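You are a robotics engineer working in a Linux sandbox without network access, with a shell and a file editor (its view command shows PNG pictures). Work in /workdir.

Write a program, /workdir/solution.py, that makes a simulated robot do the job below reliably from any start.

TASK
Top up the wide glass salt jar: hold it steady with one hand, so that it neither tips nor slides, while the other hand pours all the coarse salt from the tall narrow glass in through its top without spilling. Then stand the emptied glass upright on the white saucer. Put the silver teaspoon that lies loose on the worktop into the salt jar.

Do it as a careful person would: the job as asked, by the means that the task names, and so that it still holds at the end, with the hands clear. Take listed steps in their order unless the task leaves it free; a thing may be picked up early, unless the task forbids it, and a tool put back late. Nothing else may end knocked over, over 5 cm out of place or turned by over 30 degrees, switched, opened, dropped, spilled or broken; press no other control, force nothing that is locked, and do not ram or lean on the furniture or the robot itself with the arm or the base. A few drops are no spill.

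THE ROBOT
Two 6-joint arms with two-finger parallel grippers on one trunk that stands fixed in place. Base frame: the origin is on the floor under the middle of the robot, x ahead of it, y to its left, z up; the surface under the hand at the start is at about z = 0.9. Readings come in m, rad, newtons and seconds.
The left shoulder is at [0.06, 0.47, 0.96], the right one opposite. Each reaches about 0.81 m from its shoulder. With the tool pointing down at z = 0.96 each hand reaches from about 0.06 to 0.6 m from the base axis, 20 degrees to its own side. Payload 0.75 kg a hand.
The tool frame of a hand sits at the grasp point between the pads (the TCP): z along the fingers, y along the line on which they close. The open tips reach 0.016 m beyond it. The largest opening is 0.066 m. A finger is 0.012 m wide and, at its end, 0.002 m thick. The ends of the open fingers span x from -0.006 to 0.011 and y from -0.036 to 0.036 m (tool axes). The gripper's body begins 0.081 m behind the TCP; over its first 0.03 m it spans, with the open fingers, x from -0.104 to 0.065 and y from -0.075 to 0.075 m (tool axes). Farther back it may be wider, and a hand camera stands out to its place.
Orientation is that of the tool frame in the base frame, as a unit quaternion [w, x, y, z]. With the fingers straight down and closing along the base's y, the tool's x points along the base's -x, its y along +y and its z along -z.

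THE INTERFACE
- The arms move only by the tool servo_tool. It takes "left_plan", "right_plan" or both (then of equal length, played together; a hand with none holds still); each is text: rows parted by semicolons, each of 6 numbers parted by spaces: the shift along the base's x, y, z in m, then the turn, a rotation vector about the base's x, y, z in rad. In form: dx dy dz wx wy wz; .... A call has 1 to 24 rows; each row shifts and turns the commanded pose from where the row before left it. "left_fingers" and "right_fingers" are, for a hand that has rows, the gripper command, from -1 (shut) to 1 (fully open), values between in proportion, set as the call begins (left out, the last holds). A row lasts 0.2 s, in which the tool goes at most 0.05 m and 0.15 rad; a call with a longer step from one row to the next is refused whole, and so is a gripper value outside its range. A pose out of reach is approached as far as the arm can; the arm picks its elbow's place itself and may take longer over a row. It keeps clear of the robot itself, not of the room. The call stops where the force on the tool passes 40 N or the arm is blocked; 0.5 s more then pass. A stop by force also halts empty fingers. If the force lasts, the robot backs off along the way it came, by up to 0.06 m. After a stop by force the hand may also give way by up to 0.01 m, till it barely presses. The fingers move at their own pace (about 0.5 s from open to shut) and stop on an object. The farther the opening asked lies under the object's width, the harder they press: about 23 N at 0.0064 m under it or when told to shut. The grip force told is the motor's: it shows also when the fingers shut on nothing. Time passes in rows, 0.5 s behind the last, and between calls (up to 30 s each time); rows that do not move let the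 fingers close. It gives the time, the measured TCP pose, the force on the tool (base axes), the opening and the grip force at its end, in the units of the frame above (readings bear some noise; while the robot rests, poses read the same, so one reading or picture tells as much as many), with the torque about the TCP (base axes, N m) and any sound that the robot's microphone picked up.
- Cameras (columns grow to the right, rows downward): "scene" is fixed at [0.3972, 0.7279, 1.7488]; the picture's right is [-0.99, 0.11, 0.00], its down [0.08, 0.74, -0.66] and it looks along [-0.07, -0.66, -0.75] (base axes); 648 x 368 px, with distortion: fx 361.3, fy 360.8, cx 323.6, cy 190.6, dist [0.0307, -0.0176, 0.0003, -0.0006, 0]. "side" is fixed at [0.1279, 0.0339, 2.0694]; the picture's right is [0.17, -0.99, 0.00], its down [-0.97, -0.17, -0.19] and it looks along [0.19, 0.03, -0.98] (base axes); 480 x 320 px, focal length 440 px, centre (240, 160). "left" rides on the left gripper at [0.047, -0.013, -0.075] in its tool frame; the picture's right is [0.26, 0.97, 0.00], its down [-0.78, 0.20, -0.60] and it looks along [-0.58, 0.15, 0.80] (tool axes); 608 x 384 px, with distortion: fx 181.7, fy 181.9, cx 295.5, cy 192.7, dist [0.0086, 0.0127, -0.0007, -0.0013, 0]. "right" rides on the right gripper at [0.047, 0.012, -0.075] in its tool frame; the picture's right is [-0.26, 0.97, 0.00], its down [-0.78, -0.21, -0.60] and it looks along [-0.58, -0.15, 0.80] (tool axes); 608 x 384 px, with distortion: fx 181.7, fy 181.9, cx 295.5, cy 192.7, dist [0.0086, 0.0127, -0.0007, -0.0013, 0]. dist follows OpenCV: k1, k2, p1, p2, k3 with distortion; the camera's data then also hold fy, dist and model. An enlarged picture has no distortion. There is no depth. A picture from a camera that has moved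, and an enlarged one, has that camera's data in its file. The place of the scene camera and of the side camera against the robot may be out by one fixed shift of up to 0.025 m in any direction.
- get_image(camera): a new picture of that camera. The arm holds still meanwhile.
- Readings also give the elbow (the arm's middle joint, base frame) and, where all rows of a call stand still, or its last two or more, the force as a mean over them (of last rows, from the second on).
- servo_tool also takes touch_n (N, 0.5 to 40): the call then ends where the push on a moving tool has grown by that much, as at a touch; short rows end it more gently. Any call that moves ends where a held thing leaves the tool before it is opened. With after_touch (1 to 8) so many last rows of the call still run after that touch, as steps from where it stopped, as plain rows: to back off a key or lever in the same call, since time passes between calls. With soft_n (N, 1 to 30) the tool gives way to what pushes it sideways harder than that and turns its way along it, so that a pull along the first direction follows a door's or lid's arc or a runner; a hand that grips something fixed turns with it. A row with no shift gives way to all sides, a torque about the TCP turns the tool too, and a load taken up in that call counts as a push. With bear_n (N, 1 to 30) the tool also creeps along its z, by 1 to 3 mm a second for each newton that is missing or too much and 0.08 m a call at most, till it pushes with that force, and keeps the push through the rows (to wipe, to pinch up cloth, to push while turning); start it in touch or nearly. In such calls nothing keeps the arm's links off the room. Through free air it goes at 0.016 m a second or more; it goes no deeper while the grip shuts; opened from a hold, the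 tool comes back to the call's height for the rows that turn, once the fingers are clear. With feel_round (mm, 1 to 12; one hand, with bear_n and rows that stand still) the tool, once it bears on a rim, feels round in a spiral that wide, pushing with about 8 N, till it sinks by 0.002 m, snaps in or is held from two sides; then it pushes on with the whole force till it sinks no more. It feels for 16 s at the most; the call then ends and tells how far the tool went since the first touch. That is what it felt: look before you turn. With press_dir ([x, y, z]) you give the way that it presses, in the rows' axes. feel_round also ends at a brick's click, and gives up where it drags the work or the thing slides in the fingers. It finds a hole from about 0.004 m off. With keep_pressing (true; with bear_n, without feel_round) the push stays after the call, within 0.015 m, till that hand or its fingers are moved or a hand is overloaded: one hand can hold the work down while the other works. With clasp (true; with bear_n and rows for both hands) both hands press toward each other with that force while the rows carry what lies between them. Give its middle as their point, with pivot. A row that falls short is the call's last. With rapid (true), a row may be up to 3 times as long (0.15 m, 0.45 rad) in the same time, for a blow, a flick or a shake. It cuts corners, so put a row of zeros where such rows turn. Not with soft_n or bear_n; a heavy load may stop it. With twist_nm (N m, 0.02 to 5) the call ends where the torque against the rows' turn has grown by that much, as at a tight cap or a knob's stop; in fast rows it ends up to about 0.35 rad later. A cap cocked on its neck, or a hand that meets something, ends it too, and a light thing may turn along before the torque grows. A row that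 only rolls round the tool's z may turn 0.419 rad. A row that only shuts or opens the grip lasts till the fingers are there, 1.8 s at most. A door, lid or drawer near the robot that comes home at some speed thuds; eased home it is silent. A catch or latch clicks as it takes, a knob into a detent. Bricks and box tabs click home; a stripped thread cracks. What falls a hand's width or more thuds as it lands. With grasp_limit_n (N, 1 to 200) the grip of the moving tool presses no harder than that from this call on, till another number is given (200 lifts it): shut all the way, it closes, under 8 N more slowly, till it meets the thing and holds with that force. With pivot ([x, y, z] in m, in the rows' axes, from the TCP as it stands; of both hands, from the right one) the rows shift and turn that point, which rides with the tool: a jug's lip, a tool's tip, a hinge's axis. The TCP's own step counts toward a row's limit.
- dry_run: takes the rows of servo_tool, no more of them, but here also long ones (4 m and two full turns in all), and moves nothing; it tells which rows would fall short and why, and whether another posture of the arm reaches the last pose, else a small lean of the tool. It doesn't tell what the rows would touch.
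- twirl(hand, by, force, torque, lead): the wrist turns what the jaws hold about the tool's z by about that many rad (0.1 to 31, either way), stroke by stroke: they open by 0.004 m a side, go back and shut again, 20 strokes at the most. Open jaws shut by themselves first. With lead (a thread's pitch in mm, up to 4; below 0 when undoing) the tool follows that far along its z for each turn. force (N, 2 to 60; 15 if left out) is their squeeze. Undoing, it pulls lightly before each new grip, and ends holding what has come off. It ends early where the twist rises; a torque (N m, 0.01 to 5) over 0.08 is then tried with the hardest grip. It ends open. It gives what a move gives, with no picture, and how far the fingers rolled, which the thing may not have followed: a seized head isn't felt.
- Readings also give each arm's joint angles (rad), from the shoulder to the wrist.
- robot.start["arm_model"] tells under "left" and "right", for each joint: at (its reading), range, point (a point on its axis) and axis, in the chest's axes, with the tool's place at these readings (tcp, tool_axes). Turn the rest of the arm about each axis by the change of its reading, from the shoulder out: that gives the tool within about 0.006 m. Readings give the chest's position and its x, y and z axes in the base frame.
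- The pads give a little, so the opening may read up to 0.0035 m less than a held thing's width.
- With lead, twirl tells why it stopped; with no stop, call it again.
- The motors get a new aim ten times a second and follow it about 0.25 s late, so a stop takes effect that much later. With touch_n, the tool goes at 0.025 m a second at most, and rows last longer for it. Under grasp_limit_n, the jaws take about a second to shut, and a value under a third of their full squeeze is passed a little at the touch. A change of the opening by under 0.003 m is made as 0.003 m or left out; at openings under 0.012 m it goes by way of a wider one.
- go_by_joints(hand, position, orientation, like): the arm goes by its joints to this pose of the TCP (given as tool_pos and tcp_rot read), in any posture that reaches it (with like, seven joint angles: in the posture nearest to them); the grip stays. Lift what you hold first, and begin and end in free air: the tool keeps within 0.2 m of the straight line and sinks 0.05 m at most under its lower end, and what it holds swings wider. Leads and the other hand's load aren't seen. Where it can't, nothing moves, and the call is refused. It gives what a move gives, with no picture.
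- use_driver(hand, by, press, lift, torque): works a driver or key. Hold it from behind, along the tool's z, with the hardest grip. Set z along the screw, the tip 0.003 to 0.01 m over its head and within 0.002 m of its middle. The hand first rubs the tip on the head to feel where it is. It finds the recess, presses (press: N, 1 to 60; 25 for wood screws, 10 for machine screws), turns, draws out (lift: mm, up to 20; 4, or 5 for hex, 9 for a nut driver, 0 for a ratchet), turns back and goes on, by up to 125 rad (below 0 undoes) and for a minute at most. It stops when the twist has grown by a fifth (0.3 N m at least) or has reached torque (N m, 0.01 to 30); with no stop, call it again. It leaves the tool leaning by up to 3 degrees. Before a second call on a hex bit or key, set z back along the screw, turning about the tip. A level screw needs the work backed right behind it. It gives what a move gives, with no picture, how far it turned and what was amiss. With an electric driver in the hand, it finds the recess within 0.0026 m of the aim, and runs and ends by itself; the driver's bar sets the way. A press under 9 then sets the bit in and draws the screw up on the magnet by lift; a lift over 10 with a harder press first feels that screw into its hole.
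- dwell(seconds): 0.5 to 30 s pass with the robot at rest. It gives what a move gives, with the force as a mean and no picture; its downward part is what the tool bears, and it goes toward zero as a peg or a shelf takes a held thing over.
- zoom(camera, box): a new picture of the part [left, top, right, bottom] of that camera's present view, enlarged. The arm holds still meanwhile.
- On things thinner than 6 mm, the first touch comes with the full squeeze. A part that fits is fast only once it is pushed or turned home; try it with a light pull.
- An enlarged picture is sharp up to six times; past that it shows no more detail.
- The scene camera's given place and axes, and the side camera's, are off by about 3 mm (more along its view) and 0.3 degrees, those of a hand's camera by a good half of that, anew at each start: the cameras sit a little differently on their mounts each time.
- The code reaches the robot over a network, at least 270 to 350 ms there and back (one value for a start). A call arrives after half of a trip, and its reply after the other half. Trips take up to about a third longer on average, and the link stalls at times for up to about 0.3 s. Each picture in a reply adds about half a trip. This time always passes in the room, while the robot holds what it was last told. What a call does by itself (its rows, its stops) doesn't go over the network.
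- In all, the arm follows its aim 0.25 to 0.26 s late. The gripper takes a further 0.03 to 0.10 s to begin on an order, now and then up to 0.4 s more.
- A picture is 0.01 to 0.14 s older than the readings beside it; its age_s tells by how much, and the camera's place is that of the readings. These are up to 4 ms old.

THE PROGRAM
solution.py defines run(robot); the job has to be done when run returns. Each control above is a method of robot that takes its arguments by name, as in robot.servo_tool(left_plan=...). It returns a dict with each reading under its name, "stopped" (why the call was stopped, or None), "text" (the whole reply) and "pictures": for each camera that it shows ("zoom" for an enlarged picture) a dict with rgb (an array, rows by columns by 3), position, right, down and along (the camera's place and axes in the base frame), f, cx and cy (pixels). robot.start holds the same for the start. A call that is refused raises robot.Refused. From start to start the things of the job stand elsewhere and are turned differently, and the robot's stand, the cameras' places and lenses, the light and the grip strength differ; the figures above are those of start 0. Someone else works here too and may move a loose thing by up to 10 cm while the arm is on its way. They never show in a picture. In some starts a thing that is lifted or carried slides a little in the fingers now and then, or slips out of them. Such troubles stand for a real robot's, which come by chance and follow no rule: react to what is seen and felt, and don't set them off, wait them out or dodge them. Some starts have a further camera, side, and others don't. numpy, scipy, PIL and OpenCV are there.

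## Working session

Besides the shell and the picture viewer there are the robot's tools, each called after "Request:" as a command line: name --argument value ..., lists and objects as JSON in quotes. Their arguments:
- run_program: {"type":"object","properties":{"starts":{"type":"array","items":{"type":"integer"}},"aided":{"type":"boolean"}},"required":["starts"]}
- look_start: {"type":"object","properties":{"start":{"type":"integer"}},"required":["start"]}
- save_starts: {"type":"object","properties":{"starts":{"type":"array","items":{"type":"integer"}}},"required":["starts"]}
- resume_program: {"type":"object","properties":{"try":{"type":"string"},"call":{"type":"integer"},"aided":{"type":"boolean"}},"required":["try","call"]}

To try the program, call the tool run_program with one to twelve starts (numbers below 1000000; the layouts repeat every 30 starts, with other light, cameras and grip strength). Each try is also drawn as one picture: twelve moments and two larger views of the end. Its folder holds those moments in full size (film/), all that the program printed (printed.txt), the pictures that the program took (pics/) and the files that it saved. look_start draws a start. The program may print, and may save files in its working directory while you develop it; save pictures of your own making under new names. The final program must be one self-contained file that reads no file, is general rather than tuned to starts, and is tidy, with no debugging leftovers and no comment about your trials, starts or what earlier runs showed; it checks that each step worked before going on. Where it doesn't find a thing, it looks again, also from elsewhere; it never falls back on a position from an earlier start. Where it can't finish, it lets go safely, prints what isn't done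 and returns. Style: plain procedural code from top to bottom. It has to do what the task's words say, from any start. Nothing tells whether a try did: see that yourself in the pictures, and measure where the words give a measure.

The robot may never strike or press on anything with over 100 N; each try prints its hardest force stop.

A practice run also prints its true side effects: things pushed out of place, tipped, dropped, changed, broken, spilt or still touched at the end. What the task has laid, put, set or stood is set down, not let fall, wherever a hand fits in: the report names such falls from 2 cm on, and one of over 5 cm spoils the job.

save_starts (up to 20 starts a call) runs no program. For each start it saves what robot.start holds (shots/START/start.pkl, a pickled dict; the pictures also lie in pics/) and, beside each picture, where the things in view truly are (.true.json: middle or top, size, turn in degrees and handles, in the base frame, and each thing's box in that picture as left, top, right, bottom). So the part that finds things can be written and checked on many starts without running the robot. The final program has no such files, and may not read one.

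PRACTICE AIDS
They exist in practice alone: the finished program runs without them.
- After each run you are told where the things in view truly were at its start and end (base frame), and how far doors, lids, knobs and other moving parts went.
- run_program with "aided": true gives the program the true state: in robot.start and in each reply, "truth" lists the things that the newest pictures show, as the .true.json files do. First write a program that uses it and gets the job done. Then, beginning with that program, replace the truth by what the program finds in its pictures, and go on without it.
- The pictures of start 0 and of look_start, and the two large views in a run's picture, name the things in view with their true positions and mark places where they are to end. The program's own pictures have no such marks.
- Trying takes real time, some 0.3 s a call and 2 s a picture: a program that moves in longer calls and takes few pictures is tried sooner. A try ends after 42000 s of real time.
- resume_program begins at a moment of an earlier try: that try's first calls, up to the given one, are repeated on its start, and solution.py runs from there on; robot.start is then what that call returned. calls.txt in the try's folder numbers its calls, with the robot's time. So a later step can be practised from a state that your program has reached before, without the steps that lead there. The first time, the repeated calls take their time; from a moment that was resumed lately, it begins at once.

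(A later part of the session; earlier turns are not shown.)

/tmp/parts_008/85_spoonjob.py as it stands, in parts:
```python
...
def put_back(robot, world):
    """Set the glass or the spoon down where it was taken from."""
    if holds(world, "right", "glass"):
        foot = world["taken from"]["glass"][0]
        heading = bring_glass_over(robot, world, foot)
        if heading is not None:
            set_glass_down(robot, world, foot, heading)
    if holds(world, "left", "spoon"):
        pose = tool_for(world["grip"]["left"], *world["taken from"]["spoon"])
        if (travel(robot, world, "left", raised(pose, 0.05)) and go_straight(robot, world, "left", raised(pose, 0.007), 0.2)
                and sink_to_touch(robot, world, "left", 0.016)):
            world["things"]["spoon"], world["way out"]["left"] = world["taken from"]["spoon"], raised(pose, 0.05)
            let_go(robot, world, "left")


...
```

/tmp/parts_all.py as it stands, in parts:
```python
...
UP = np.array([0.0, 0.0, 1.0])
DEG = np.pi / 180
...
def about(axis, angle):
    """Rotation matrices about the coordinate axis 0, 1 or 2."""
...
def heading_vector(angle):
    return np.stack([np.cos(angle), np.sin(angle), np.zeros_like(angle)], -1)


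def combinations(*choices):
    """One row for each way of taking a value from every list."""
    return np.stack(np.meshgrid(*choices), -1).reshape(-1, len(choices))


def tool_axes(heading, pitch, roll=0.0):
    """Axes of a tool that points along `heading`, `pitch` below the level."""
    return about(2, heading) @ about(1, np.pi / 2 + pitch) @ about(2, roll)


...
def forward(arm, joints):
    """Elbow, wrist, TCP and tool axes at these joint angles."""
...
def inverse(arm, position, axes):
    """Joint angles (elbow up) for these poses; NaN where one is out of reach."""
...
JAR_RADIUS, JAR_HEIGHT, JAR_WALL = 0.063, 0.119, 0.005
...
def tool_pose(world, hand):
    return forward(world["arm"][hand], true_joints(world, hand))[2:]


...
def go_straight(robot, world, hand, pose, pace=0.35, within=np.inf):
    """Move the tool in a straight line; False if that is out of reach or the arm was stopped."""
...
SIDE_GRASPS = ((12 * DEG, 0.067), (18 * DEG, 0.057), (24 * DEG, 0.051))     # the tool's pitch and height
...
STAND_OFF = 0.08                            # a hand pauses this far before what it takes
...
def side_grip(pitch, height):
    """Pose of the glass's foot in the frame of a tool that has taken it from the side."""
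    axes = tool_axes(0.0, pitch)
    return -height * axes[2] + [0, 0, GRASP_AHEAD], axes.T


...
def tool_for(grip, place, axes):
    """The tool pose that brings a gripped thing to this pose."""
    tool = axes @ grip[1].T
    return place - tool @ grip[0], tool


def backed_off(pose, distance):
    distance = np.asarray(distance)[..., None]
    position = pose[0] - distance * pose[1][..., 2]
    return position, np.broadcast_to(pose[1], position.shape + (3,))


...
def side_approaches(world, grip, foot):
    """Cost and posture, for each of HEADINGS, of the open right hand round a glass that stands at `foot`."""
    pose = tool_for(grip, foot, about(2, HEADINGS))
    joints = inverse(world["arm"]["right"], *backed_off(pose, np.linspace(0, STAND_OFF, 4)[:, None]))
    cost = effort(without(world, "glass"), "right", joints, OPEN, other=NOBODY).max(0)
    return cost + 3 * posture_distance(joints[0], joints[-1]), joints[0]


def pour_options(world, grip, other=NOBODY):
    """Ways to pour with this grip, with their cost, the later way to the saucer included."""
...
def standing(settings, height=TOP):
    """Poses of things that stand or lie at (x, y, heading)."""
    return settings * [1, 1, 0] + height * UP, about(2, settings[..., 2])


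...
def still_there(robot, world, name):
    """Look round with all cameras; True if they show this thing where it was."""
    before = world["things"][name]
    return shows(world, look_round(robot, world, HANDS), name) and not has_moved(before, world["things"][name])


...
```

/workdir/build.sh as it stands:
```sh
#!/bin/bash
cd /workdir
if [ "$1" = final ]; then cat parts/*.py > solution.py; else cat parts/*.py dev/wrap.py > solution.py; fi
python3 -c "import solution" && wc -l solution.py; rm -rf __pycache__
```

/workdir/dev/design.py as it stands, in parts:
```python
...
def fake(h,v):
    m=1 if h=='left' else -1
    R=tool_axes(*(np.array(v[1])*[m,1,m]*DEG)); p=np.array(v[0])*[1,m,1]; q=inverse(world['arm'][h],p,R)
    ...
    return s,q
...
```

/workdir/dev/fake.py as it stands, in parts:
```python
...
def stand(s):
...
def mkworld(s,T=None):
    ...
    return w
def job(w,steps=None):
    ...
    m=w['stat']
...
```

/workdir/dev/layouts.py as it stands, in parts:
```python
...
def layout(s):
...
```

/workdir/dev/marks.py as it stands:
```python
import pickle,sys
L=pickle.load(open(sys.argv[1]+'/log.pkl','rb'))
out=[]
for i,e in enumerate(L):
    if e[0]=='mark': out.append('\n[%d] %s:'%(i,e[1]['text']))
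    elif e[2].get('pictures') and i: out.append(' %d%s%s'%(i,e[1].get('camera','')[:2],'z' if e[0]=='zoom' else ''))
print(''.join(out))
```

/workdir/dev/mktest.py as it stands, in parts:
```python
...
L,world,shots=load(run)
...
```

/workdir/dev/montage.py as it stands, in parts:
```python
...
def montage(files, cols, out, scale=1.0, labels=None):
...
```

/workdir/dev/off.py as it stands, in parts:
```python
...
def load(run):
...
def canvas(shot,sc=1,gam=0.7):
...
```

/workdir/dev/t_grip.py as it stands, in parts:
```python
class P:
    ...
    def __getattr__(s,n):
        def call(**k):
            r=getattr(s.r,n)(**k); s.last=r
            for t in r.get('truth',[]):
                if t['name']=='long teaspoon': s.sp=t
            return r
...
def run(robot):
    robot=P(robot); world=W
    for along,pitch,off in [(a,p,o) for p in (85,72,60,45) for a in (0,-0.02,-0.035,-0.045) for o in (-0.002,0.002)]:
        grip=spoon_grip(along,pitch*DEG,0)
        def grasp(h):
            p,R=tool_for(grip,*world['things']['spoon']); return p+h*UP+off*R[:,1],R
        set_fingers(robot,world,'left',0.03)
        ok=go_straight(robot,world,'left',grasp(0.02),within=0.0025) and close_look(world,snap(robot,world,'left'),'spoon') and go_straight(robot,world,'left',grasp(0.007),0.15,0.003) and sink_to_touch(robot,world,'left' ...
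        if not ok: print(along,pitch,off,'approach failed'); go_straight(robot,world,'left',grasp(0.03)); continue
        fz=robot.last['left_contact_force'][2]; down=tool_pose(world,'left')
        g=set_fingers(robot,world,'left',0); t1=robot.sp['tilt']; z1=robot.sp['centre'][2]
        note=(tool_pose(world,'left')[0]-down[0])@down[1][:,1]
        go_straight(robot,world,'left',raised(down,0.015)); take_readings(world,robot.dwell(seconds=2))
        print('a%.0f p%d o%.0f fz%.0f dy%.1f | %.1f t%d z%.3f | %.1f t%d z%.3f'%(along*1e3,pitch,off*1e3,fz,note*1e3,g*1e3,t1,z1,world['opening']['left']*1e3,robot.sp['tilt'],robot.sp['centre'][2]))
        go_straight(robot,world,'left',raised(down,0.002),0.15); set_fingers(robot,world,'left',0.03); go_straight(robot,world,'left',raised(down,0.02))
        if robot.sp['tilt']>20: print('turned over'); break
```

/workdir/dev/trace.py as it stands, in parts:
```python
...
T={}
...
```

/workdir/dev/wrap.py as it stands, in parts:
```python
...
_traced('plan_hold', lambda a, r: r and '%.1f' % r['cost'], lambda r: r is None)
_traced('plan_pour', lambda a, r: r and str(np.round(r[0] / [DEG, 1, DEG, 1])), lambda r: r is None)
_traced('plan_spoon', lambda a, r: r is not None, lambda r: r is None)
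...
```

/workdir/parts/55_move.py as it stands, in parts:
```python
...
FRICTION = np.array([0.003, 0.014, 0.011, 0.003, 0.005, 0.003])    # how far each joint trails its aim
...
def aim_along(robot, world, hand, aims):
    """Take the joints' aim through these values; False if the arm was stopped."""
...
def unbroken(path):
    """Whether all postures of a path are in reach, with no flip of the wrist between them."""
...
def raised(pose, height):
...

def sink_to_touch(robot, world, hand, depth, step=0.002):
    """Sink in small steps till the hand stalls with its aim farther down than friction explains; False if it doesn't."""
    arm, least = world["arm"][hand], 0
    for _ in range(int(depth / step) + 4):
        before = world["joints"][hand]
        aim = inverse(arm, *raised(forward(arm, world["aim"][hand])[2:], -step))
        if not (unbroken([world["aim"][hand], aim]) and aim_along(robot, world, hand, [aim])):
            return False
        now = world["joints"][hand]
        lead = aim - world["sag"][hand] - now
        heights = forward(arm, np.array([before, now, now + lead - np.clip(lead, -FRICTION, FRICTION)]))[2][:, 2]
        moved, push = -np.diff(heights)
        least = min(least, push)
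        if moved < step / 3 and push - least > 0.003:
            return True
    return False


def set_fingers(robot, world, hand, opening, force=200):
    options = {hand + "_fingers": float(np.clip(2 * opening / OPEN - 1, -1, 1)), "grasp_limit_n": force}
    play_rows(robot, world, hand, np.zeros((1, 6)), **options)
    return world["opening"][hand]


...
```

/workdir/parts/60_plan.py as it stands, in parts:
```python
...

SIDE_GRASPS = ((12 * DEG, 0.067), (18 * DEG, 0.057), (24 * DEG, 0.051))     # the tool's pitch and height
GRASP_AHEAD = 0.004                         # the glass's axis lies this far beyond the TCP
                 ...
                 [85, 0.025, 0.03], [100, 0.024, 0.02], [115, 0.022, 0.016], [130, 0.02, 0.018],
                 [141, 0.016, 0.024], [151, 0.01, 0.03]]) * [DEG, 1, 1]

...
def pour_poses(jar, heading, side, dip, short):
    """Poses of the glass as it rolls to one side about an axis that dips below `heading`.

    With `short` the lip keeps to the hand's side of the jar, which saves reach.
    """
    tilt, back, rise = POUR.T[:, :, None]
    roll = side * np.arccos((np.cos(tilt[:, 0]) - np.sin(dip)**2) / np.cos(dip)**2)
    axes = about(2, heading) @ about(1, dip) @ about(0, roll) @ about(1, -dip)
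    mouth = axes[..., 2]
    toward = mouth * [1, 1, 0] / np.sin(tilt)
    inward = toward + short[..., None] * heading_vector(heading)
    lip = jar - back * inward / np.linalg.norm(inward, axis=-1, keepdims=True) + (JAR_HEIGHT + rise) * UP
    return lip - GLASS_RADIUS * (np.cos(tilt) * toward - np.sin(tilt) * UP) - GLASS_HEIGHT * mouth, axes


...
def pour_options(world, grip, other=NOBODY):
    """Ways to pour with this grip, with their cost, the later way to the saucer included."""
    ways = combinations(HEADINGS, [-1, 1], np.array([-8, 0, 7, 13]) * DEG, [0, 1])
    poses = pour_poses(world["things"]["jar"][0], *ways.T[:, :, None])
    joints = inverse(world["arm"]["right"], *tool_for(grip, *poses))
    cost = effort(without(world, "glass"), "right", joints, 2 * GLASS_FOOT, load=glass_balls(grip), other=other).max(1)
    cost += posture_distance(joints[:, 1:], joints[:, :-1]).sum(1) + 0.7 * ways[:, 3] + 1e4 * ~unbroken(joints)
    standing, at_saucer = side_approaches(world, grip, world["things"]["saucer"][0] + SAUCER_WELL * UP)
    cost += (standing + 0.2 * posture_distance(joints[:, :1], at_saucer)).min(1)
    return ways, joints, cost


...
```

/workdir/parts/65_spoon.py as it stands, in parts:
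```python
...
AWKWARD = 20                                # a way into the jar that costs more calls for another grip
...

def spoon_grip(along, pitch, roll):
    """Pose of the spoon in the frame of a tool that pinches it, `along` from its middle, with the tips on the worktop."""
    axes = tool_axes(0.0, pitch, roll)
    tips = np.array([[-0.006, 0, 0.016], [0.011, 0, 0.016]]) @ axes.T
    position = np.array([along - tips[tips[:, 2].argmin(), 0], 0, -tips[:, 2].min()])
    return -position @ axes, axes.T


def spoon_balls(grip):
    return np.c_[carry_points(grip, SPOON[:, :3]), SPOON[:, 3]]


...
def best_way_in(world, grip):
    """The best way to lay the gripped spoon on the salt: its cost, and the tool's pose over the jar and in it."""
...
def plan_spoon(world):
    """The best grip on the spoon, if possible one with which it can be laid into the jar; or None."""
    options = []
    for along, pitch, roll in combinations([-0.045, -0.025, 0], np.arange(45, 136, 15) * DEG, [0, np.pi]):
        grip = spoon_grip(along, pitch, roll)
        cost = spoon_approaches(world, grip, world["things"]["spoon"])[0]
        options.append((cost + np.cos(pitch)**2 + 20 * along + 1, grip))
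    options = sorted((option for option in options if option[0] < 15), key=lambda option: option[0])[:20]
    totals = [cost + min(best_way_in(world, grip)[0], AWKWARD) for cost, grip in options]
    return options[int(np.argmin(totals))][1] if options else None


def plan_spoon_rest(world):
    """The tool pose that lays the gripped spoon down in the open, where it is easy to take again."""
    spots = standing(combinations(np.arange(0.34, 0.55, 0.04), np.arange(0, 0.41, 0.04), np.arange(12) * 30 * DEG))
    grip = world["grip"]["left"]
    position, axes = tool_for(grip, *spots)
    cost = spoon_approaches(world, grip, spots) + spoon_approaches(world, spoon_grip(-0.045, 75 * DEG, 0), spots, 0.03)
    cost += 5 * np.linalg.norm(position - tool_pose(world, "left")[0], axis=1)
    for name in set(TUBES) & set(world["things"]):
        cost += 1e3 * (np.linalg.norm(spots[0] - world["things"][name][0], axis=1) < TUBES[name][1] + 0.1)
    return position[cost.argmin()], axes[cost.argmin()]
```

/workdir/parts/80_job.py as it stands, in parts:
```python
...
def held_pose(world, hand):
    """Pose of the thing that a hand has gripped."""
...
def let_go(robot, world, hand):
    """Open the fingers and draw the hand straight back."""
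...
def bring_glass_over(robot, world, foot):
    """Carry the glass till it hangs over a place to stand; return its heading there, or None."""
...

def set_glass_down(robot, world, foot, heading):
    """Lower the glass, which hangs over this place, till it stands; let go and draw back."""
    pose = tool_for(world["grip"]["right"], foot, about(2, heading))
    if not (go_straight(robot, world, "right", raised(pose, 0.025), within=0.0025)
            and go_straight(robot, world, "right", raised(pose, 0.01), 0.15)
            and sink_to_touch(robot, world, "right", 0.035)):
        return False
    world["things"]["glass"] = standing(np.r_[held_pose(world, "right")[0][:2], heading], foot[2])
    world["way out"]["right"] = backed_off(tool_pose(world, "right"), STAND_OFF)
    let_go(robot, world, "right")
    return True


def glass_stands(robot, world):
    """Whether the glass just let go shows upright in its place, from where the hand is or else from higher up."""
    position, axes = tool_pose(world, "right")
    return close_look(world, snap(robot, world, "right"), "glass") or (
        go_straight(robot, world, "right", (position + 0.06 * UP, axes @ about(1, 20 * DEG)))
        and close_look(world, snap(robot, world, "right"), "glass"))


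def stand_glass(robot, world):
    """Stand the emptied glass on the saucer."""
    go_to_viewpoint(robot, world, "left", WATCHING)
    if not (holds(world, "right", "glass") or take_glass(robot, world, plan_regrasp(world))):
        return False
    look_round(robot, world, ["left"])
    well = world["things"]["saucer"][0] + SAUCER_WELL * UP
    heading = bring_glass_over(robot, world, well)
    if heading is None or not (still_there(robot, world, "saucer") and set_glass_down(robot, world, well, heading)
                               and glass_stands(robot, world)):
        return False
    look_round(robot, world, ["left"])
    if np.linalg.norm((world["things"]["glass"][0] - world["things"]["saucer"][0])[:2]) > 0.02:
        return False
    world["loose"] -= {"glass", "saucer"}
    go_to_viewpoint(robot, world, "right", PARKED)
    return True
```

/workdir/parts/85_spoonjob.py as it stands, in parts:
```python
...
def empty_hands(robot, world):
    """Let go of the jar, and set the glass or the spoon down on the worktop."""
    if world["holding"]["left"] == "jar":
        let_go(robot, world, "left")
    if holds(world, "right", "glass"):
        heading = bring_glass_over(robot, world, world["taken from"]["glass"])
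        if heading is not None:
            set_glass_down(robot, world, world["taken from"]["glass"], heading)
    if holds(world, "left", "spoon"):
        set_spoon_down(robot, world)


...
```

```bash
cd /workdir && python3 - <<'EOF'
p='parts/55_move.py'; s=open(p).read()
old=s[s.index('def sink_to_touch'):s.index('def set_fingers')]
new='''def shift_aim(robot, world, hand, height):
    arm = world["arm"][hand]
    aim = inverse(arm, *raised(forward(arm, world["aim"][hand])[2:], height))
    return unbroken([world["aim"][hand], aim]) and aim_along(robot, world, hand, [aim])


def sink_to_touch(robot, world, hand, depth, step=0.002):
    """Sink till the hand stalls under more push than friction explains, then ease off; False if nothing was met."""
    least = 0
    for _ in range(int(depth / step) + 4):
        before = world["joints"][hand]
        if not shift_aim(robot, world, hand, -step):
            return False
        now = world["joints"][hand]
        lead = world["aim"][hand] - world["sag"][hand] - now
        pushed = now + lead - np.clip(lead, -FRICTION, FRICTION)
        moved, push = -np.diff(forward(world["arm"][hand], np.array([before, now, pushed]))[2][:, 2])
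        least = min(least, push)
        if moved < step / 3 and push - least > 0.003:
            return shift_aim(robot, world, hand, push - least - 0.0005)
    return False


'''
open(p,'w').write(s.replace(old,new))
EOF
cd dev; python3 - <<'EOF'
s=open('t_grip.py').read()
s=s.replace("s.last=r\n","s.last=r\n            if r.get('stopped'): print('  STOP',r['stopped'],k.get('left_fingers'),r['left_contact_force'])\n")
s=s.replace("for a in (0,-0.02,-0.035,-0.045)","for a in (-0.02,-0.035,-0.042)").replace("raised(down,0.002),0.15)","raised(down,0.004),0.15)")
open('t_grip.py','w').write(s)
EOF
python3 mktest.py 009_start1 205 t_grip.py
```

```text
call number 116 servo_tool
```

Request:
resume_program --try "009_start1" --call 116 --aided true

```text
start 1: the program ran to its end; ended at 923 s after 421 calls; force stops 0; side effects: none; picture: runs/014_start1/film.png
truly, at the start (base frame, m): salt jar middle [0.335, 0.172, 0.959], turned 21.0 degrees; beer glass middle [0.499, -0.251, 0.963], turned 30.0 degrees; saucer middle [0.298, -0.284, 0.907], turned 60.0 degrees; long teaspoon middle [0.385, 0.362, 0.904], turned -63.0 degrees; oven function knob middle [0.262, -0.623, 0.8], turned to 0.0 degrees (shut 0.0, open 180.0); dishwasher start button middle [0.238, -0.359, 0.783], slid to -0.0 (shut 0.0, open 0.002); washer programme dial middle [0.192, 0.641, 0.793], turned to 0.0 degrees (shut 0.0, open 270.0); oven temperature knob middle [0.262, -0.693, 0.8], turned to 0.0 degrees (shut 0.0, open 275.0); slotted turner middle [0.635, -0.475, 0.951], turned -49.0 degrees; dishwasher half load button middle [0.238, -0.261, 0.783], slid to -0.0 (shut 0.0, open 0.002); saucepan middle [0.451, -0.802, 0.967], turned 75.0 degrees
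truly, at the end (base frame, m): salt jar middle [0.337, 0.175, 0.959], turned 20.0 degrees; beer glass middle [0.3, -0.282, 0.969], turned 24.0 degrees; saucer middle [0.298, -0.284, 0.907], turned 60.0 degrees; long teaspoon middle [0.361, 0.363, 0.904], turned -49.0 degrees; washer programme dial middle [0.192, 0.641, 0.793], turned to 0.0 degrees (shut 0.0, open 270.0); dishwasher delay button middle [0.238, -0.224, 0.783], slid to -0.0 (shut 0.0, open 0.002); dishwasher half load button middle [0.238, -0.261, 0.783], slid to -0.0 (shut 0.0, open 0.002); dishwasher power button middle [0.238, 0.113, 0.783], slid to -0.0 (shut 0.0, open 0.002); dishwasher start button middle [0.238, -0.359, 0.783], slid to -0.0 (shut 0.0, open 0.002); dishwasher eco button middle [0.238, 0.069, 0.783], slid to -0.0 (shut 0.0, open 0.002); dishwasher quick button middle [0.238, -0.027, 0.783], slid to -0.0 (shut 0.0, open 0.002); dishwasher intensive button middle [0.238, 0.005, 0.783], slid to -0.0 (shut 0.0, open 0.002); dishwasher auto button middle [0.238, 0.037, 0.783], slid to -0.0 (shut 0.0, open 0.002); fork middle [0.731, 0.257, 0.982], turned 117.0 degrees; drip tray middle [0.672, 0.652, 0.908], turned -90.0 degrees; fork middle [0.746, 0.279, 0.973], turned 96.0 degrees
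truly, parts that move: oven function knob turns from 0 (shut) to 180 (open) degrees: 0 at the start, 0 to 0 on the way, 0 at the end; dishwasher start button slides from 0 (shut) to 2 (open) mm: -0 at the start, -0 to -0 on the way, -0 at the end; washer programme dial turns from 0 (shut) to 270 (open) degrees: 0 at the start, 0 to 0 on the way, 0 at the end; oven temperature knob turns from 0 (shut) to 275 (open) degrees: 0 at the start, 0 to 0 on the way, 0 at the end; dishwasher half load button slides from 0 (shut) to 2 (open) mm: -0 at the start, -0 to -0 on the way, -0 at the end; dishwasher delay button slides from 0 (shut) to 2 (open) mm: -0 at the start, -0 to -0 on the way, -0 at the end; dishwasher power button slides from 0 (shut) to 2 (open) mm: -0 at the start, -0 to -0 on the way, -0 at the end; dishwasher quick button slides from 0 (shut) to 2 (open) mm: -0 at the start, -0 to -0 on the way, -0 at the end
a-20 p85 o-2 fz10 dy-1.3 | 7.7 t0 z0.904 | 7.4 t1 z0.920
a-20 p85 o2 fz10 dy-3.4 | 7.7 t0 z0.904 | 7.7 t1 z0.921
a-35 p85 o-2 fz12 dy-0.6 | 9.6 t0 z0.904 | 9.6 t0 z0.921
a-35 p85 o2 fz10 dy-0.4 | 9.3 t0 z0.904 | 9.3 t0 z0.921
a-42 p85 o-2 fz12 dy-1.1 | 10.2 t0 z0.904 | 10.2 t0 z0.921
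a-42 p85 o2 fz11 dy-1.4 | 10.2 t0 z0.904 | 10.2 t0 z0.921
a-20 p72 o-2 fz15 dy-1.5 | 8.1 t0 z0.904 | 8.1 t1 z0.921
a-20 p72 o2 fz15 dy-1.5 | 7.7 t0 z0.904 | 7.7 t12 z0.916
a-35 p72 o-2 fz12 dy-0.9 | 9.3 t0 z0.904 | 9.3 t1 z0.922
a-35 p72 o2 fz13 dy-1.5 | 9.3 t0 z0.904 | 9.3 t1 z0.921
a-42 p72 o-2 fz13 dy-1.9 | 10.2 t0 z0.904 | 10.2 t1 z0.920
a-42 p72 o2 fz8 dy-1.4 | 10.9 t0 z0.904 | 10.5 t1 z0.924
a-20 p60 o-2 fz10 dy0.1 | 8.1 t0 z0.904 | 8.1 t0 z0.921
a-20 p60 o2 fz12 dy-0.7 | 8.1 t0 z0.904 | 8.1 t0 z0.921
a-35 p60 o-2 fz7 dy-1.0 | 9.9 t0 z0.904 | 9.9 t1 z0.922
a-35 p60 o2 fz12 dy-0.8 | 9.6 t0 z0.904 | 9.6 t0 z0.921
a-42 p60 o-2 fz15 dy-0.6 | 10.5 t0 z0.904 | 10.5 t1 z0.921
a-42 p60 o2 fz10 dy-0.2 | 10.2 t0 z0.904 | 10.2 t0 z0.921
a-20 p45 o-2 fz6 dy0.8 | 8.4 t0 z0.904 | 8.4 t8 z0.917
a-20 p45 o2 fz7 dy-2.3 | 8.1 t0 z0.904 | 8.1 t1 z0.921
a-35 p45 o-2 fz6 dy-0.3 | 10.2 t0 z0.904 | 10.2 t0 z0.921
a-35 p45 o2 fz5 dy0.3 | 9.9 t0 z0.904 | 9.9 t1 z0.921
a-42 p45 o-2 fz6 dy-1.1 | 10.5 t0 z0.904 | 10.5 t1 z0.923
a-42 p45 o2 fz7 dy1.7 | 10.9 t0 z0.904 | 10.9 t1 z0.923
```

```bash
cd /workdir && python3 - <<'EOF'
p='parts/65_spoon.py'; s=open(p).read()
old=s[s.index('def spoon_grip'):s.index('def spoon_balls')]
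new='''def spoon_grip(along, lean, heading=0.0):
    """Pose of the spoon in the frame of a tool that pinches it `along` from its middle, with the tips on the worktop.

    The tool leans so that the tips' corners on the camera's side are lowest, for the others roll a flat handle over.
    """
    axes = tool_axes(heading, np.pi / 2 - lean)
    position = np.array([along, 0, 0]) - axes @ [0.011, 0, 0.016]
    return -position @ axes, axes.T


'''
s=s.replace(old,new)
s=s.replace('''    for along, pitch, roll in combinations([-0.045, -0.025, 0], np.arange(45, 136, 15) * DEG, [0, np.pi]):
        grip = spoon_grip(along, pitch, roll)
''','''    for along, lean, heading in combinations([-0.04, -0.022, 0], np.array([4, 15, 30, 45]) * DEG, [0, np.pi]):
        grip = spoon_grip(along, lean, heading)
''').replace("cost + np.cos(pitch)**2 + 20 * along + 1","cost + lean**2 + 20 * along + 1").replace("spoon_grip(-0.045, 75 * DEG, 0)","spoon_grip(-0.04, 15 * DEG)")
s=s.replace('''    options = sorted((option for option in options if option[0] < 15), key=lambda option: option[0])[:20]
    totals = [cost + min(best_way_in(world, grip)[0], AWKWARD) for cost, grip in options]
    return options[int(np.argmin(totals))][1] if options else None
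''','''    return min(options, key=lambda option: option[0], default=(0, None))[1]
''').replace("        options.append((cost + lean**2 + 20 * along + 1, grip))\n","        if cost < 15:\n            options.append((cost + lean**2 + 20 * along + min(best_way_in(world, grip)[0], AWKWARD), grip))\n")
open(p,'w').write(s)
EOF
cd dev; cat > f2.py <<'EOF'
from fake import *
L,world,shots=load('009_start2')
T=L[57][3]['things']; print({k:v[0].round(3) for k,v in T.items()})
w=mkworld(2); w['things']=dict(T)
for pitch,height in SIDE_GRASPS+((6*DEG,0.08),(12*DEG,0.05),(0,0.085)):
    grip=side_grip(pitch,height)
    taking,_=side_approaches(w,grip,T['glass'][0])
    ways,joints,cost=pour_options(w,grip); b=cost.argmin()
    print(round(pitch/DEG),height,'take %.1f pour %.1f'%(taking.min(),cost[b]),ways[b]/[DEG,1,DEG,1],'theta',(joints[b,:,2]-0.196),'bend',joints[b,:,4])
EOF
python3 f2.py
```

```text
{'saucer': array([ 0.38, -0.17,  0.9 ]), 'jar': array([0.52, 0.18, 0.9 ]), 'glass': array([ 0.61, -0.2 ,  0.9 ]), 'spoon': array([0.38, 0.29, 0.9 ])}
12 0.067 take 0.2 pour 10035.2 [52.5  1.   0.   1. ] theta [0.87 0.76 0.56 0.42 0.39 0.4  0.42 0.42 0.41 0.36 0.26] bend [0.24 0.14 0.1  0.13 0.11 0.1  0.12 0.16 0.18 0.17 0.14]
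18 0.057 take 0.2 pour 39.7 [60. -1.  0.  1.] theta [0.74 0.62 0.4  0.21 0.19 0.25 0.31 0.33 0.33 0.28 0.17] bend [0.31 0.25 0.26 0.3  0.25 0.17 0.16 0.19 0.23 0.22 0.19]
24 0.051 take 0.1 pour 40001.7 [60.  1.  0.  1.] theta [0.88 0.74 0.48 0.25 0.15 0.16 0.19 0.16 0.05  nan  nan] bend [0.16 0.28 0.44 0.54 0.56 0.54 0.53 0.52 0.48  nan  nan]
6 0.08 take 0.1 pour 56.9 [45. -1.  0.  1.] theta [1.08 0.97 0.77 0.62 0.57 0.55 0.53 0.49 0.43 0.33 0.11] bend [0.32 0.24 0.2  0.22 0.25 0.27 0.29 0.3  0.3  0.3  0.3 ]
12 0.05 take 6.9 pour 77.1 [52.5  1.   0.   1. ] theta [0.89 0.77 0.57 0.42 0.37 0.37 0.38 0.38 0.36 0.29 0.16] bend [0.26 0.16 0.09 0.11 0.1  0.07 0.09 0.12 0.13 0.12 0.07]
0 0.085 take 0.3 pour 66.2 [45. -1.  0.  1.] theta [1.1  0.99 0.81 0.67 0.62 0.59 0.57 0.52 0.45 0.34 0.1 ] bend [0.46 0.36 0.24 0.17 0.16 0.16 0.17 0.18 0.19 0.22 0.29]
```

```bash
cd /workdir && python3 - <<'EOF'
p='parts/60_plan.py'; s=open(p).read()
s=s.replace("SIDE_GRASPS = ((12 * DEG, 0.067), (18 * DEG, 0.057), (24 * DEG, 0.051))     # the tool's pitch and height",
"SIDE_GRASPS = ((6 * DEG, 0.077), (12 * DEG, 0.067), (18 * DEG, 0.057), (24 * DEG, 0.051))  # tool's pitch and height")
s=s.replace("[141, 0.016, 0.024], [151, 0.01, 0.03]]","[141, 0.02, 0.02], [151, 0.02, 0.022]]")
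s=s.replace('''    With `short` the lip keeps to the hand's side of the jar, which saves reach.''','''    The lip keeps `short` of the jar's middle, on the hand's side, which saves reach.''')
s=s.replace('''    inward = toward + short[..., None] * heading_vector(heading)
    lip = jar - back * inward / np.linalg.norm(inward, axis=-1, keepdims=True) + (JAR_HEIGHT + rise) * UP
''','''    lip = jar - back * toward + short[..., None] * (0.4 * toward - heading_vector(heading)) + (JAR_HEIGHT + rise) * UP
''')
s=s.replace("np.array([-8, 0, 7, 13]) * DEG, [0, 1])","np.array([-8, 0, 7, 13]) * DEG, [0, 0.014, 0.026])").replace("0.7 * ways[:, 3]","(ways[:, 3] / 0.015)**2")
open(p,'w').write(s)
for p in ('dev/fake.py','dev/wrap.py'):
    s=open(p).read(); open(p,'w').write(s.replace('[DEG,1,DEG,1]','[DEG,1,DEG,0.001]').replace('[DEG, 1, DEG, 1]','[DEG, 1, DEG, 0.001]'))
EOF
cd dev; sed -i 's/SIDE_GRASPS+((6\*DEG,0.08),(12\*DEG,0.05),(0,0.085))/SIDE_GRASPS+((0,0.085),)/; s/\[DEG,1,DEG,1\]/[DEG,1,DEG,0.001]/' f2.py; cat >> f2.py <<'EOF'
print(job(w))
EOF
python3 f2.py
```

```text
{'saucer': array([ 0.38, -0.17,  0.9 ]), 'jar': array([0.52, 0.18, 0.9 ]), 'glass': array([ 0.61, -0.2 ,  0.9 ]), 'spoon': array([0.38, 0.29, 0.9 ])}
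6 0.077 take 0.2 pour 6.7 [37.5 -1.   0.  26. ] theta [0.88 0.83 0.74 0.67 0.64 0.62 0.59 0.54 0.47 0.42 0.38] bend [0.31 0.31 0.36 0.4  0.43 0.46 0.48 0.49 0.49 0.49 0.48]
12 0.067 take 0.2 pour 8.9 [37.5 -1.   0.  26. ] theta [0.84 0.78 0.67 0.59 0.56 0.54 0.51 0.47 0.4  0.35 0.32] bend [0.23 0.31 0.43 0.5  0.54 0.57 0.59 0.6  0.59 0.57 0.55]
18 0.057 take 0.2 pour 8.2 [52.5 -1.   0.  26. ] theta [0.49 0.46 0.44 0.44 0.47 0.49 0.51 0.52 0.52 0.52 0.52] bend [0.26 0.25 0.28 0.3  0.31 0.33 0.36 0.4  0.42 0.43 0.43]
24 0.051 take 0.1 pour 9.1 [60.  1.  0. 26.] theta [0.46 0.4  0.34 0.31 0.33 0.36 0.38 0.39 0.38 0.38 0.39] bend [0.36 0.42 0.49 0.53 0.53 0.53 0.55 0.56 0.56 0.56 0.55]
0 0.085 take 0.3 pour 6.4 [37.5 -1.   0.  26. ] theta [0.9  0.86 0.78 0.73 0.7  0.68 0.65 0.59 0.51 0.46 0.4 ] bend [0.42 0.37 0.34 0.34 0.34 0.35 0.36 0.37 0.39 0.4  0.41]
(True, 'OK  rows 578 gap 8 lay_spoon tilt 11 thL 0.69 thR 0.38 | g10 h-30 p6 way[38, -1, 0, 26] sp a-34 p75 in3')
```

```bash
cd /workdir/dev; python3 trace.py 009_start5 190 215 | cut -c1-150; python3 trace.py 009_start27 80 150 | grep -i "jar\|way\|plan_\|best_of" | cut -c1-170; for s in 1 5 27 19; do python3 marks.py ../runs/009_start$s | grep -B2 shows_salt | cut -c1-60; done
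```

```text
190 set_fingers left -> 0.0305
191 t297 l 17 [0.4637 0.1753 0.9701] [0.4, 0.2, 5.9] 0.0305 
192 travel left -> True
196 best_of -> [ 512  160 -358] 0.76
197 close_look spoon -> True spoon[0.5124 0.16  ]
198 come_to left spoon -> True spoon[0.5124 0.16  ]
199 t301 l 6 [0.461  0.1818 0.9306] [2.8, -2.0, 6.3] 0.0305 spoon[0.558, 0.184, 0.904] y-16.0 t0
200 t302 l 4 [0.4651 0.1771 0.9364] [-10.2, 7.5, -3.0] 0.0305 
202 best_of -> [ 502  157 -354] 0.14
203 close_look spoon -> False spoon[0.5124 0.16  ]
204 take_spoon -> False spoon[0.5124 0.16  ]
205 put_spoon -> False spoon[0.5124 0.16  ]
206 t305 l 6 [0.4651 0.1738 0.9628] [-0.3, 0.3, -7.4] 0.0305 
211 best_of -> [ 563  179 5988] 0.73
212 search spoon -> [0.563  0.1794 5.9883] 0.73 spoon[0.5124 0.16  ]
213 recover -> None
214 plan_spoon -> True spoon[0.563  0.1794]
80 best_of -> [ 388  -72 1963] 0.41
87 plan_hold -> 10.2
96 best_of -> [431 217   0] 0.59
97 close_look jar -> True jar[0.4311 0.2174]
98 come_to left jar -> True jar[0.4311 0.2174]
102 best_of -> [430 217   0] 0.59
103 close_look jar -> True jar[0.4303 0.2168]
106 t176 l 1 [0.3852 0.2519 1.0165] [-9.1, 2.9, -0.7] 0.0058 jar[0.431, 0.212, 0.959] y37.0 t0
109 best_of -> [426 213   0] 0.55
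110 close_look jar -> True jar[0.4264 0.213 ]
111 hold_jar -> True jar[0.4264 0.213 ]
112 plan_pour -> [75.  1.  0.  1.]
114 get_image jar[0.431, 0.212, 0.96] y37.0 t0
115 best_of -> [ 0  1  3 61  9] 0.41
118 best_of -> [-1 -1 -1 10  0] 0.47
120 plan_pour -> [75.  1.  0.  1.]
123 get_image jar[0.431, 0.212, 0.96] y36.0 t1
124 best_of -> [ -1  -1  -4 -37 -20] 0.52
125 plan_pour -> [75.  1.  0.  1.]
129 best_of -> [ 1  1  1 -2  2] 0.61
130 plan_pour -> [75.  1.  0.  1.]
133 best_of -> [  0   0  -5 -70  -9] 0.49
134 plan_pour -> [75.  1.  0.  1.]
137 best_of -> [ 1 -1  4 55 19] 0.56
139 plan_pour -> [75.  1.  0.  1.]
142 best_of -> [  0  -1  -1 -12 -12] 0.54
146 t244 l 1 [0.3856 0.2518 1.0184] [1.5, 0.3, -1.4] 0.0339 jar[0.431, 0.213, 0.959] y36.0 t0 glass[0.319, 0.176, 1.0] y-18.0 t2
[131] plan_pour -> [38. -1. 13.  1.]: 133ri
[134] best_of -> [ 0  0  1 12 -8] 0.64:
[135] shows_salt -> False:
[130] plan_pour -> [135.   1.  13.   1.]: 132ri
[133] best_of -> [ 0  0  0 -3 -7] 0.64:
[134] shows_salt -> False:
[134] plan_pour -> [75.  1.  0.  1.]: 136ri
[137] best_of -> [ 1 -1  4 55 19] 0.56:
[138] shows_salt -> False:
[135] plan_pour -> [22. -1. 13.  1.]: 137ri
[138] best_of -> [  0   0   1 -10  -8] 0.73:
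[139] shows_salt -> False:
```

```bash
cd /workdir/dev; cat gw.py | head -30; python3 gw.py 4 009_start1:125,129,133,137 009_start27:128,132,136,141 009_start19:129,133,137,142
```

```text
from off import *
ims=[];lab=[]
for spec in sys.argv[2:]:
    run,idx=spec.split(':'); L,world,shots=load(run)
    for i in map(int,idx.split(',')):
        ims.append(canvas(shots[i],1.5,1.0)[:,250:680]); lab.append(i)
montage(ims,int(sys.argv[1]),'/workdir/v/m1.png',1,lab)Traceback (most recent call last):
  File "/workdir/dev/gw.py", line 6, in <module>
    ims.append(canvas(shots[i],1.5,1.0)[:,250:680]); lab.append(i)
                      ~~~~~^^^
KeyError: 137
```

```bash
cd /workdir/dev; cat > gp.py <<'EOF'
# last three pour shots and the last shot of the held glass, per run
from off import *
ims=[];lab=[]
for run in sys.argv[1:]:
    L,world,shots=load(run)
    ss=[i for i,e in enumerate(L) if e[0]=='mark' and e[1]['text'].startswith('shows_salt')]
    if not ss: continue
    r=[i for i in shots if not isinstance(i,str) and shots[i]['camera']=='right']
    for i in [i for i in r if i<ss[0]][-3:]+[i for i in r if i>ss[-1]][1:2]:
        ims.append(canvas(shots[i],1.1,1.0)[40:,190:500]); lab.append('%s %d'%(run.split('start')[-1],i))
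montage(ims,4,'/workdir/v/m1.png',1,lab)
EOF
python3 gp.py 009_start1 009_start27 009_start19
```

```text
(no output)
```

View /workdir/v/m1.png

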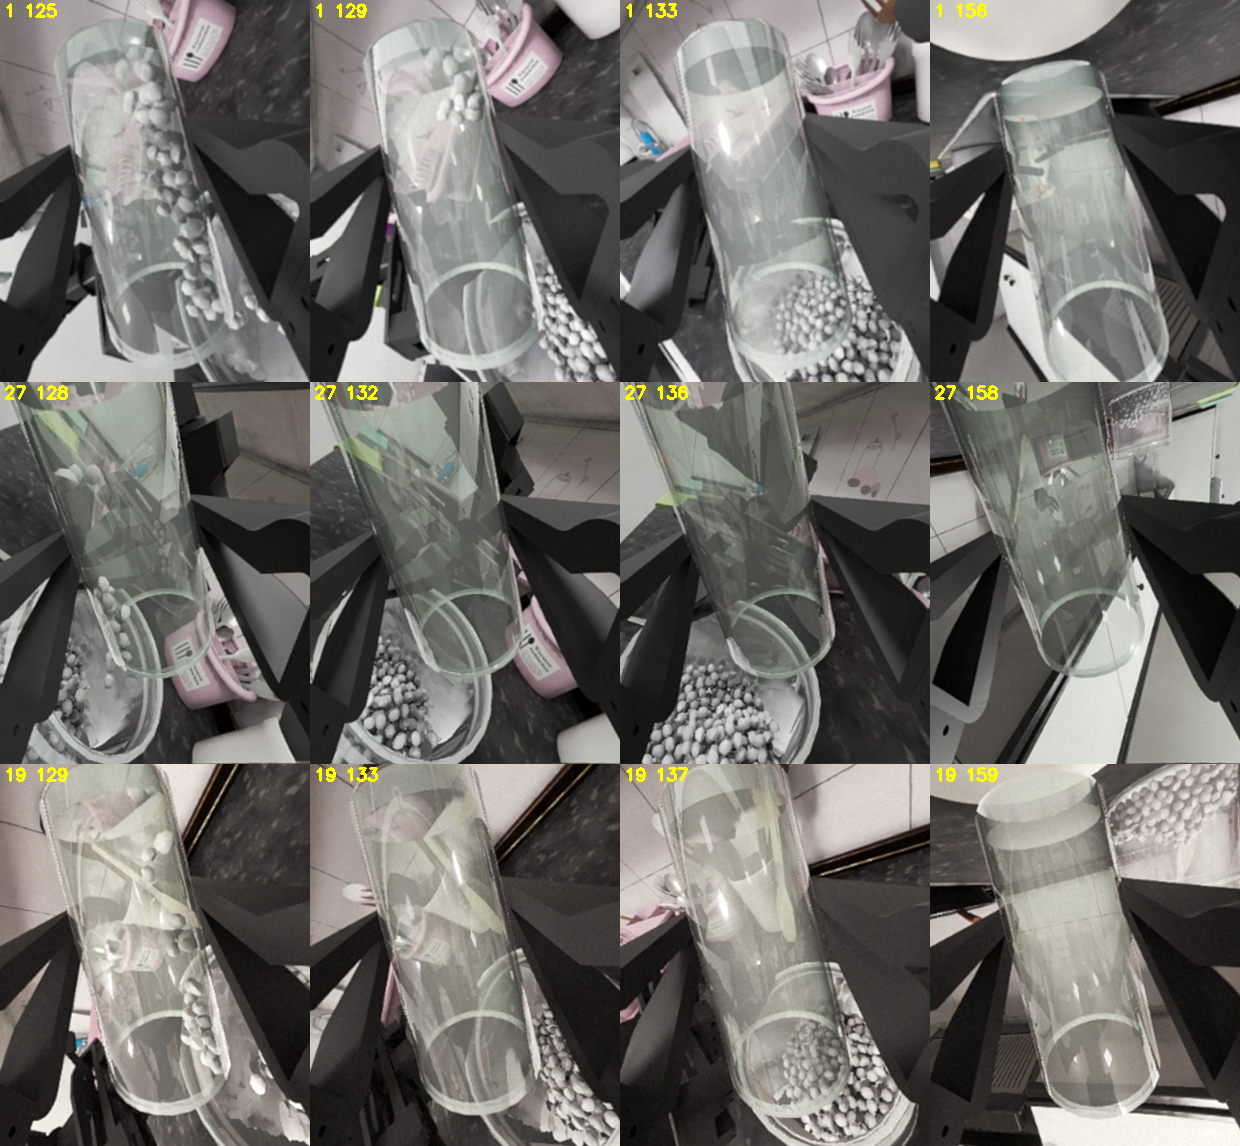

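```bash
cd /workdir && python3 - <<'EOF'
p='parts/80_job.py'; s=open(p).read()
old=s[s.index('def set_glass_down'):s.index('def glass_stands')]
new='''def lower_glass(robot, world, foot, heading):
    """Lower the glass, which hangs over this place, till it stands."""
    pose = tool_for(world["grip"]["right"], foot, about(2, heading))
    return (go_straight(robot, world, "right", raised(pose, 0.025), within=0.0025)
            and go_straight(robot, world, "right", raised(pose, 0.01), 0.15)
            and sink_to_touch(robot, world, "right", 0.035))


def leave_glass(robot, world, foot, heading):
    """Let go of the standing glass and draw the hand back."""
    world["things"]["glass"] = standing(np.r_[held_pose(world, "right")[0][:2], heading], foot[2])
    world["way out"]["right"] = backed_off(tool_pose(world, "right"), STAND_OFF)
    let_go(robot, world, "right")


'''
s=s.replace(old,new)
old=s[s.index('    if heading is None or not (still_there'):s.index('    world["loose"] -= {"glass", "saucer"}')]
new='''    if heading is None or not (still_there(robot, world, "saucer") and lower_glass(robot, world, well, heading)
                               and still_there(robot, world, "saucer")):
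        return False
    leave_glass(robot, world, well, heading)
    if not glass_stands(robot, world) or np.linalg.norm(world["things"]["glass"][0] - well) > 0.02:
        return False
'''
s=s.replace(old,new)
open(p,'w').write(s)
p='parts/85_spoonjob.py'; s=open(p).read()
s=s.replace('''        heading = bring_glass_over(robot, world, world["taken from"]["glass"])
        if heading is not None:
            set_glass_down(robot, world, world["taken from"]["glass"], heading)
''','''        foot = world["taken from"]["glass"]
        heading = bring_glass_over(robot, world, foot)
        if heading is not None and lower_glass(robot, world, foot, heading):
            leave_glass(robot, world, foot, heading)
''')
open(p,'w').write(s)
for p in ('dev/fake.py','dev/wrap.py'):
    s=open(p).read(); open(p,'w').write(s.replace('set_glass_down','lower_glass'))
EOF
cd dev; (python3 fake.py $(seq 0 14) > /tmp/f1.txt & python3 fake.py $(seq 15 29) > /tmp/f2.txt; wait); cat /tmp/f1.txt /tmp/f2.txt | cut -c1-200
```

```text
0 OK  rows 544 gap 8 take_glas tilt 10 thL 0.82 thR 1.00 | g5 h82 p24 way[120, 1, 13, 14] sp a-12 p86 in7 28s
1 OK  rows 577 gap 8 lay_spoon tilt 5 thL 0.92 thR 0.78 | g4 h-38 p24 way[38, -1, 13, 14] sp a-34 p75 in3 35s
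2 OK  rows 601 gap 8 lay_spoon tilt 14 thL 0.73 thR 0.42 | g8 h-38 p24 way[60, 1, 0, 26] sp a-34 p75 in3 22s
3 OK  rows 571 gap 8 lay_spoon tilt 3 thL 0.92 thR 0.95 | g4 h-7 p24 way[30, -1, 13, 14] sp a-34 p75 in3 30s
4 OK  rows 527 gap 8 tip_glass tilt 2 thL 0.55 thR 0.51 | g6 h-15 p24 way[30, -1, 7, 14] sp a-38 p60 in3 25s
5 OK  rows 592 gap 8 lay_spoon tilt 11 thL 0.61 thR 1.09 | g5 h82 p24 way[135, 1, 13, 14] sp a-34 p75 in3 23s
6 OK  rows 537 gap 6 lay_spoon tilt 4 thL 0.71 thR 0.76 | g5 h68 p24 way[98, 1, 7, 14] sp a-50 p94 in4 19s
7 OK  rows 608 gap 8 lay_spoon tilt 4 thL 0.54 thR 1.16 | g4 h-7 p24 way[22, -1, 13, 14] sp a-34 p75 in3 22s
8 OK  rows 557 gap 8 tip_glass tilt 4 thL 0.81 thR 1.29 | g5 h15 p24 way[0, -1, 13, 14] sp a-12 p86 in7 24s
9 OK  rows 535 gap 8 tip_glass tilt 4 thL 0.89 thR 0.86 | g4 h90 p24 way[112, 1, 13, 14] sp a-38 p60 in2 31s
10 OK  rows 526 gap 8 tip_glass tilt 7 thL 0.58 thR 1.17 | g4 h0 p24 way[15, -1, 13, 14] sp a-38 p60 in2 28s
11 OK  rows 554 gap 8 lay_spoon tilt 5 thL 0.92 thR 0.77 | g4 h-22 p24 way[30, -1, 13, 14] sp a-34 p75 in3 30s
12 OK  rows 574 gap 6 lay_spoon tilt 2 thL 0.92 thR 1.04 | g4 h-38 p24 way[15, -1, 13, 14] sp a-32 p94 in5 30s
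13 OK  rows 545 gap 6 lay_spoon tilt 5 thL 0.85 thR 1.31 | g4 h-22 p24 way[15, -1, 13, 14] sp a-50 p94 in4 25s
14 OK  rows 542 gap 7 tip_glass tilt 8 thL 0.57 thR 0.90 | g5 h52 p24 way[90, 1, 7, 14] sp a-34 p75 in6 15s
15 OK  rows 587 gap 6 lay_spoon tilt 4 thL 0.64 thR 1.22 | g4 h-22 p24 way[22, -1, 13, 14] sp a-50 p94 in4 20s
16 OK  rows 557 gap 8 lay_spoon tilt 2 thL 0.60 thR 0.97 | g4 h-38 p24 way[15, -1, 13, 14] sp a-34 p75 in3 24s
17 OK  rows 567 gap 8 lay_spoon tilt 6 thL 0.58 thR 1.15 | g4 h-15 p24 way[15, -1, 13, 14] sp a-34 p75 in3 25s
18 OK  rows 524 gap 6 lay_spoon tilt 8 thL 0.53 thR 1.36 | g5 h-22 p24 way[22, -1, 13, 14] sp a-50 p94 in4 20s
19 OK  rows 487 gap 6 lay_spoon tilt 6 thL 0.41 thR 0.80 | g14 h75 p24 way[98, 1, 0, 26] sp a-46 p105 in7 16s
20 OK  rows 522 gap 8 tip_glass tilt 2 thL 0.92 thR 0.73 | g4 h-15 p24 way[38, -1, 7, 14] sp a-38 p60 in2 34s
21 OK  rows 526 gap 5 take_spoo tilt 3 thL 0.79 thR 1.21 | g4 h0 p24 way[15, -1, 13, 14] sp a-32 p94 in5 23s
22 OK  rows 548 gap 6 lay_spoon tilt 3 thL 0.77 thR 1.00 | g4 h-22 p24 way[22, -1, 13, 14] sp a-50 p94 in4 21s
23 OK  rows 534 gap 6 lay_spoon tilt 7 thL 0.66 thR 1.19 | g5 h75 p24 way[105, 1, 13, 14] sp a-50 p94 in4 20s
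24 OK  rows 587 gap 8 lay_spoon tilt 2 thL 0.53 thR 0.93 | g4 h-30 p24 way[22, -1, 13, 14] sp a-34 p75 in3 22s
25 OK  rows 568 gap 8 lay_spoon tilt 8 thL 0.79 thR 1.00 | g4 h-22 p24 way[15, -1, 13, 14] sp a-34 p75 in3 30s
26 OK  rows 577 gap 8 lay_spoon tilt 6 thL 0.86 thR 1.17 | g4 h7 p24 way[15, -1, 13, 14] sp a-34 p75 in3 35s
27 OK  rows 538 gap 6 lay_spoon tilt 11 thL 0.92 thR 0.47 | g8 h-15 p6 way[45, -1, 0, 14] sp a-50 p94 in4 23s
28 OK  rows 524 gap 6 lay_spoon tilt 9 thL 0.61 thR 1.31 | g5 h15 p24 way[22, -1, 13, 14] sp a-50 p94 in4 21s
29 OK  rows 579 gap 8 lay_spoon tilt 2 thL 0.49 thR 0.65 | g5 h-38 p24 way[22, -1, 13, 14] sp a-34 p75 in3 18s
```

```bash
cd /workdir/dev && cat > f3.py <<'EOF'
from fake import *
for n in map(int,sys.argv[1:]):
    rng=np.random.default_rng(n); s=n%30; T=layout(s); name=['jar','glass','saucer','spoon'][(n//30+n)%4]
    R={'jar':0.063,'glass':0.031,'saucer':0.062,'spoon':0.068}; dx,dy=stand(s)/100
    for _ in range(1000):
        d=rng.uniform(0.04,0.1)*heading_vector(np.array(rng.uniform(0,7)))[:2]; p=T[name][:2]+d
        if 0.23+dx+R[name]<p[0]<0.58+dx and p[1]<0.42+dy and p[1]>-0.33+dy and all(np.linalg.norm(p-T[o][:2])>R[o]+R[name]+0.01 for o in T if o!=name): break
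    T[name][:2]=p
    t=time.time(); print(n,s,name,p.round(2),job(mkworld(s,T))[1],flush=True)
EOF
nohup python3 f3.py $(seq 0 119) > /tmp/f3.txt 2>&1 &
cd /workdir && ./build.sh
```

```text
1555 solution.py
```

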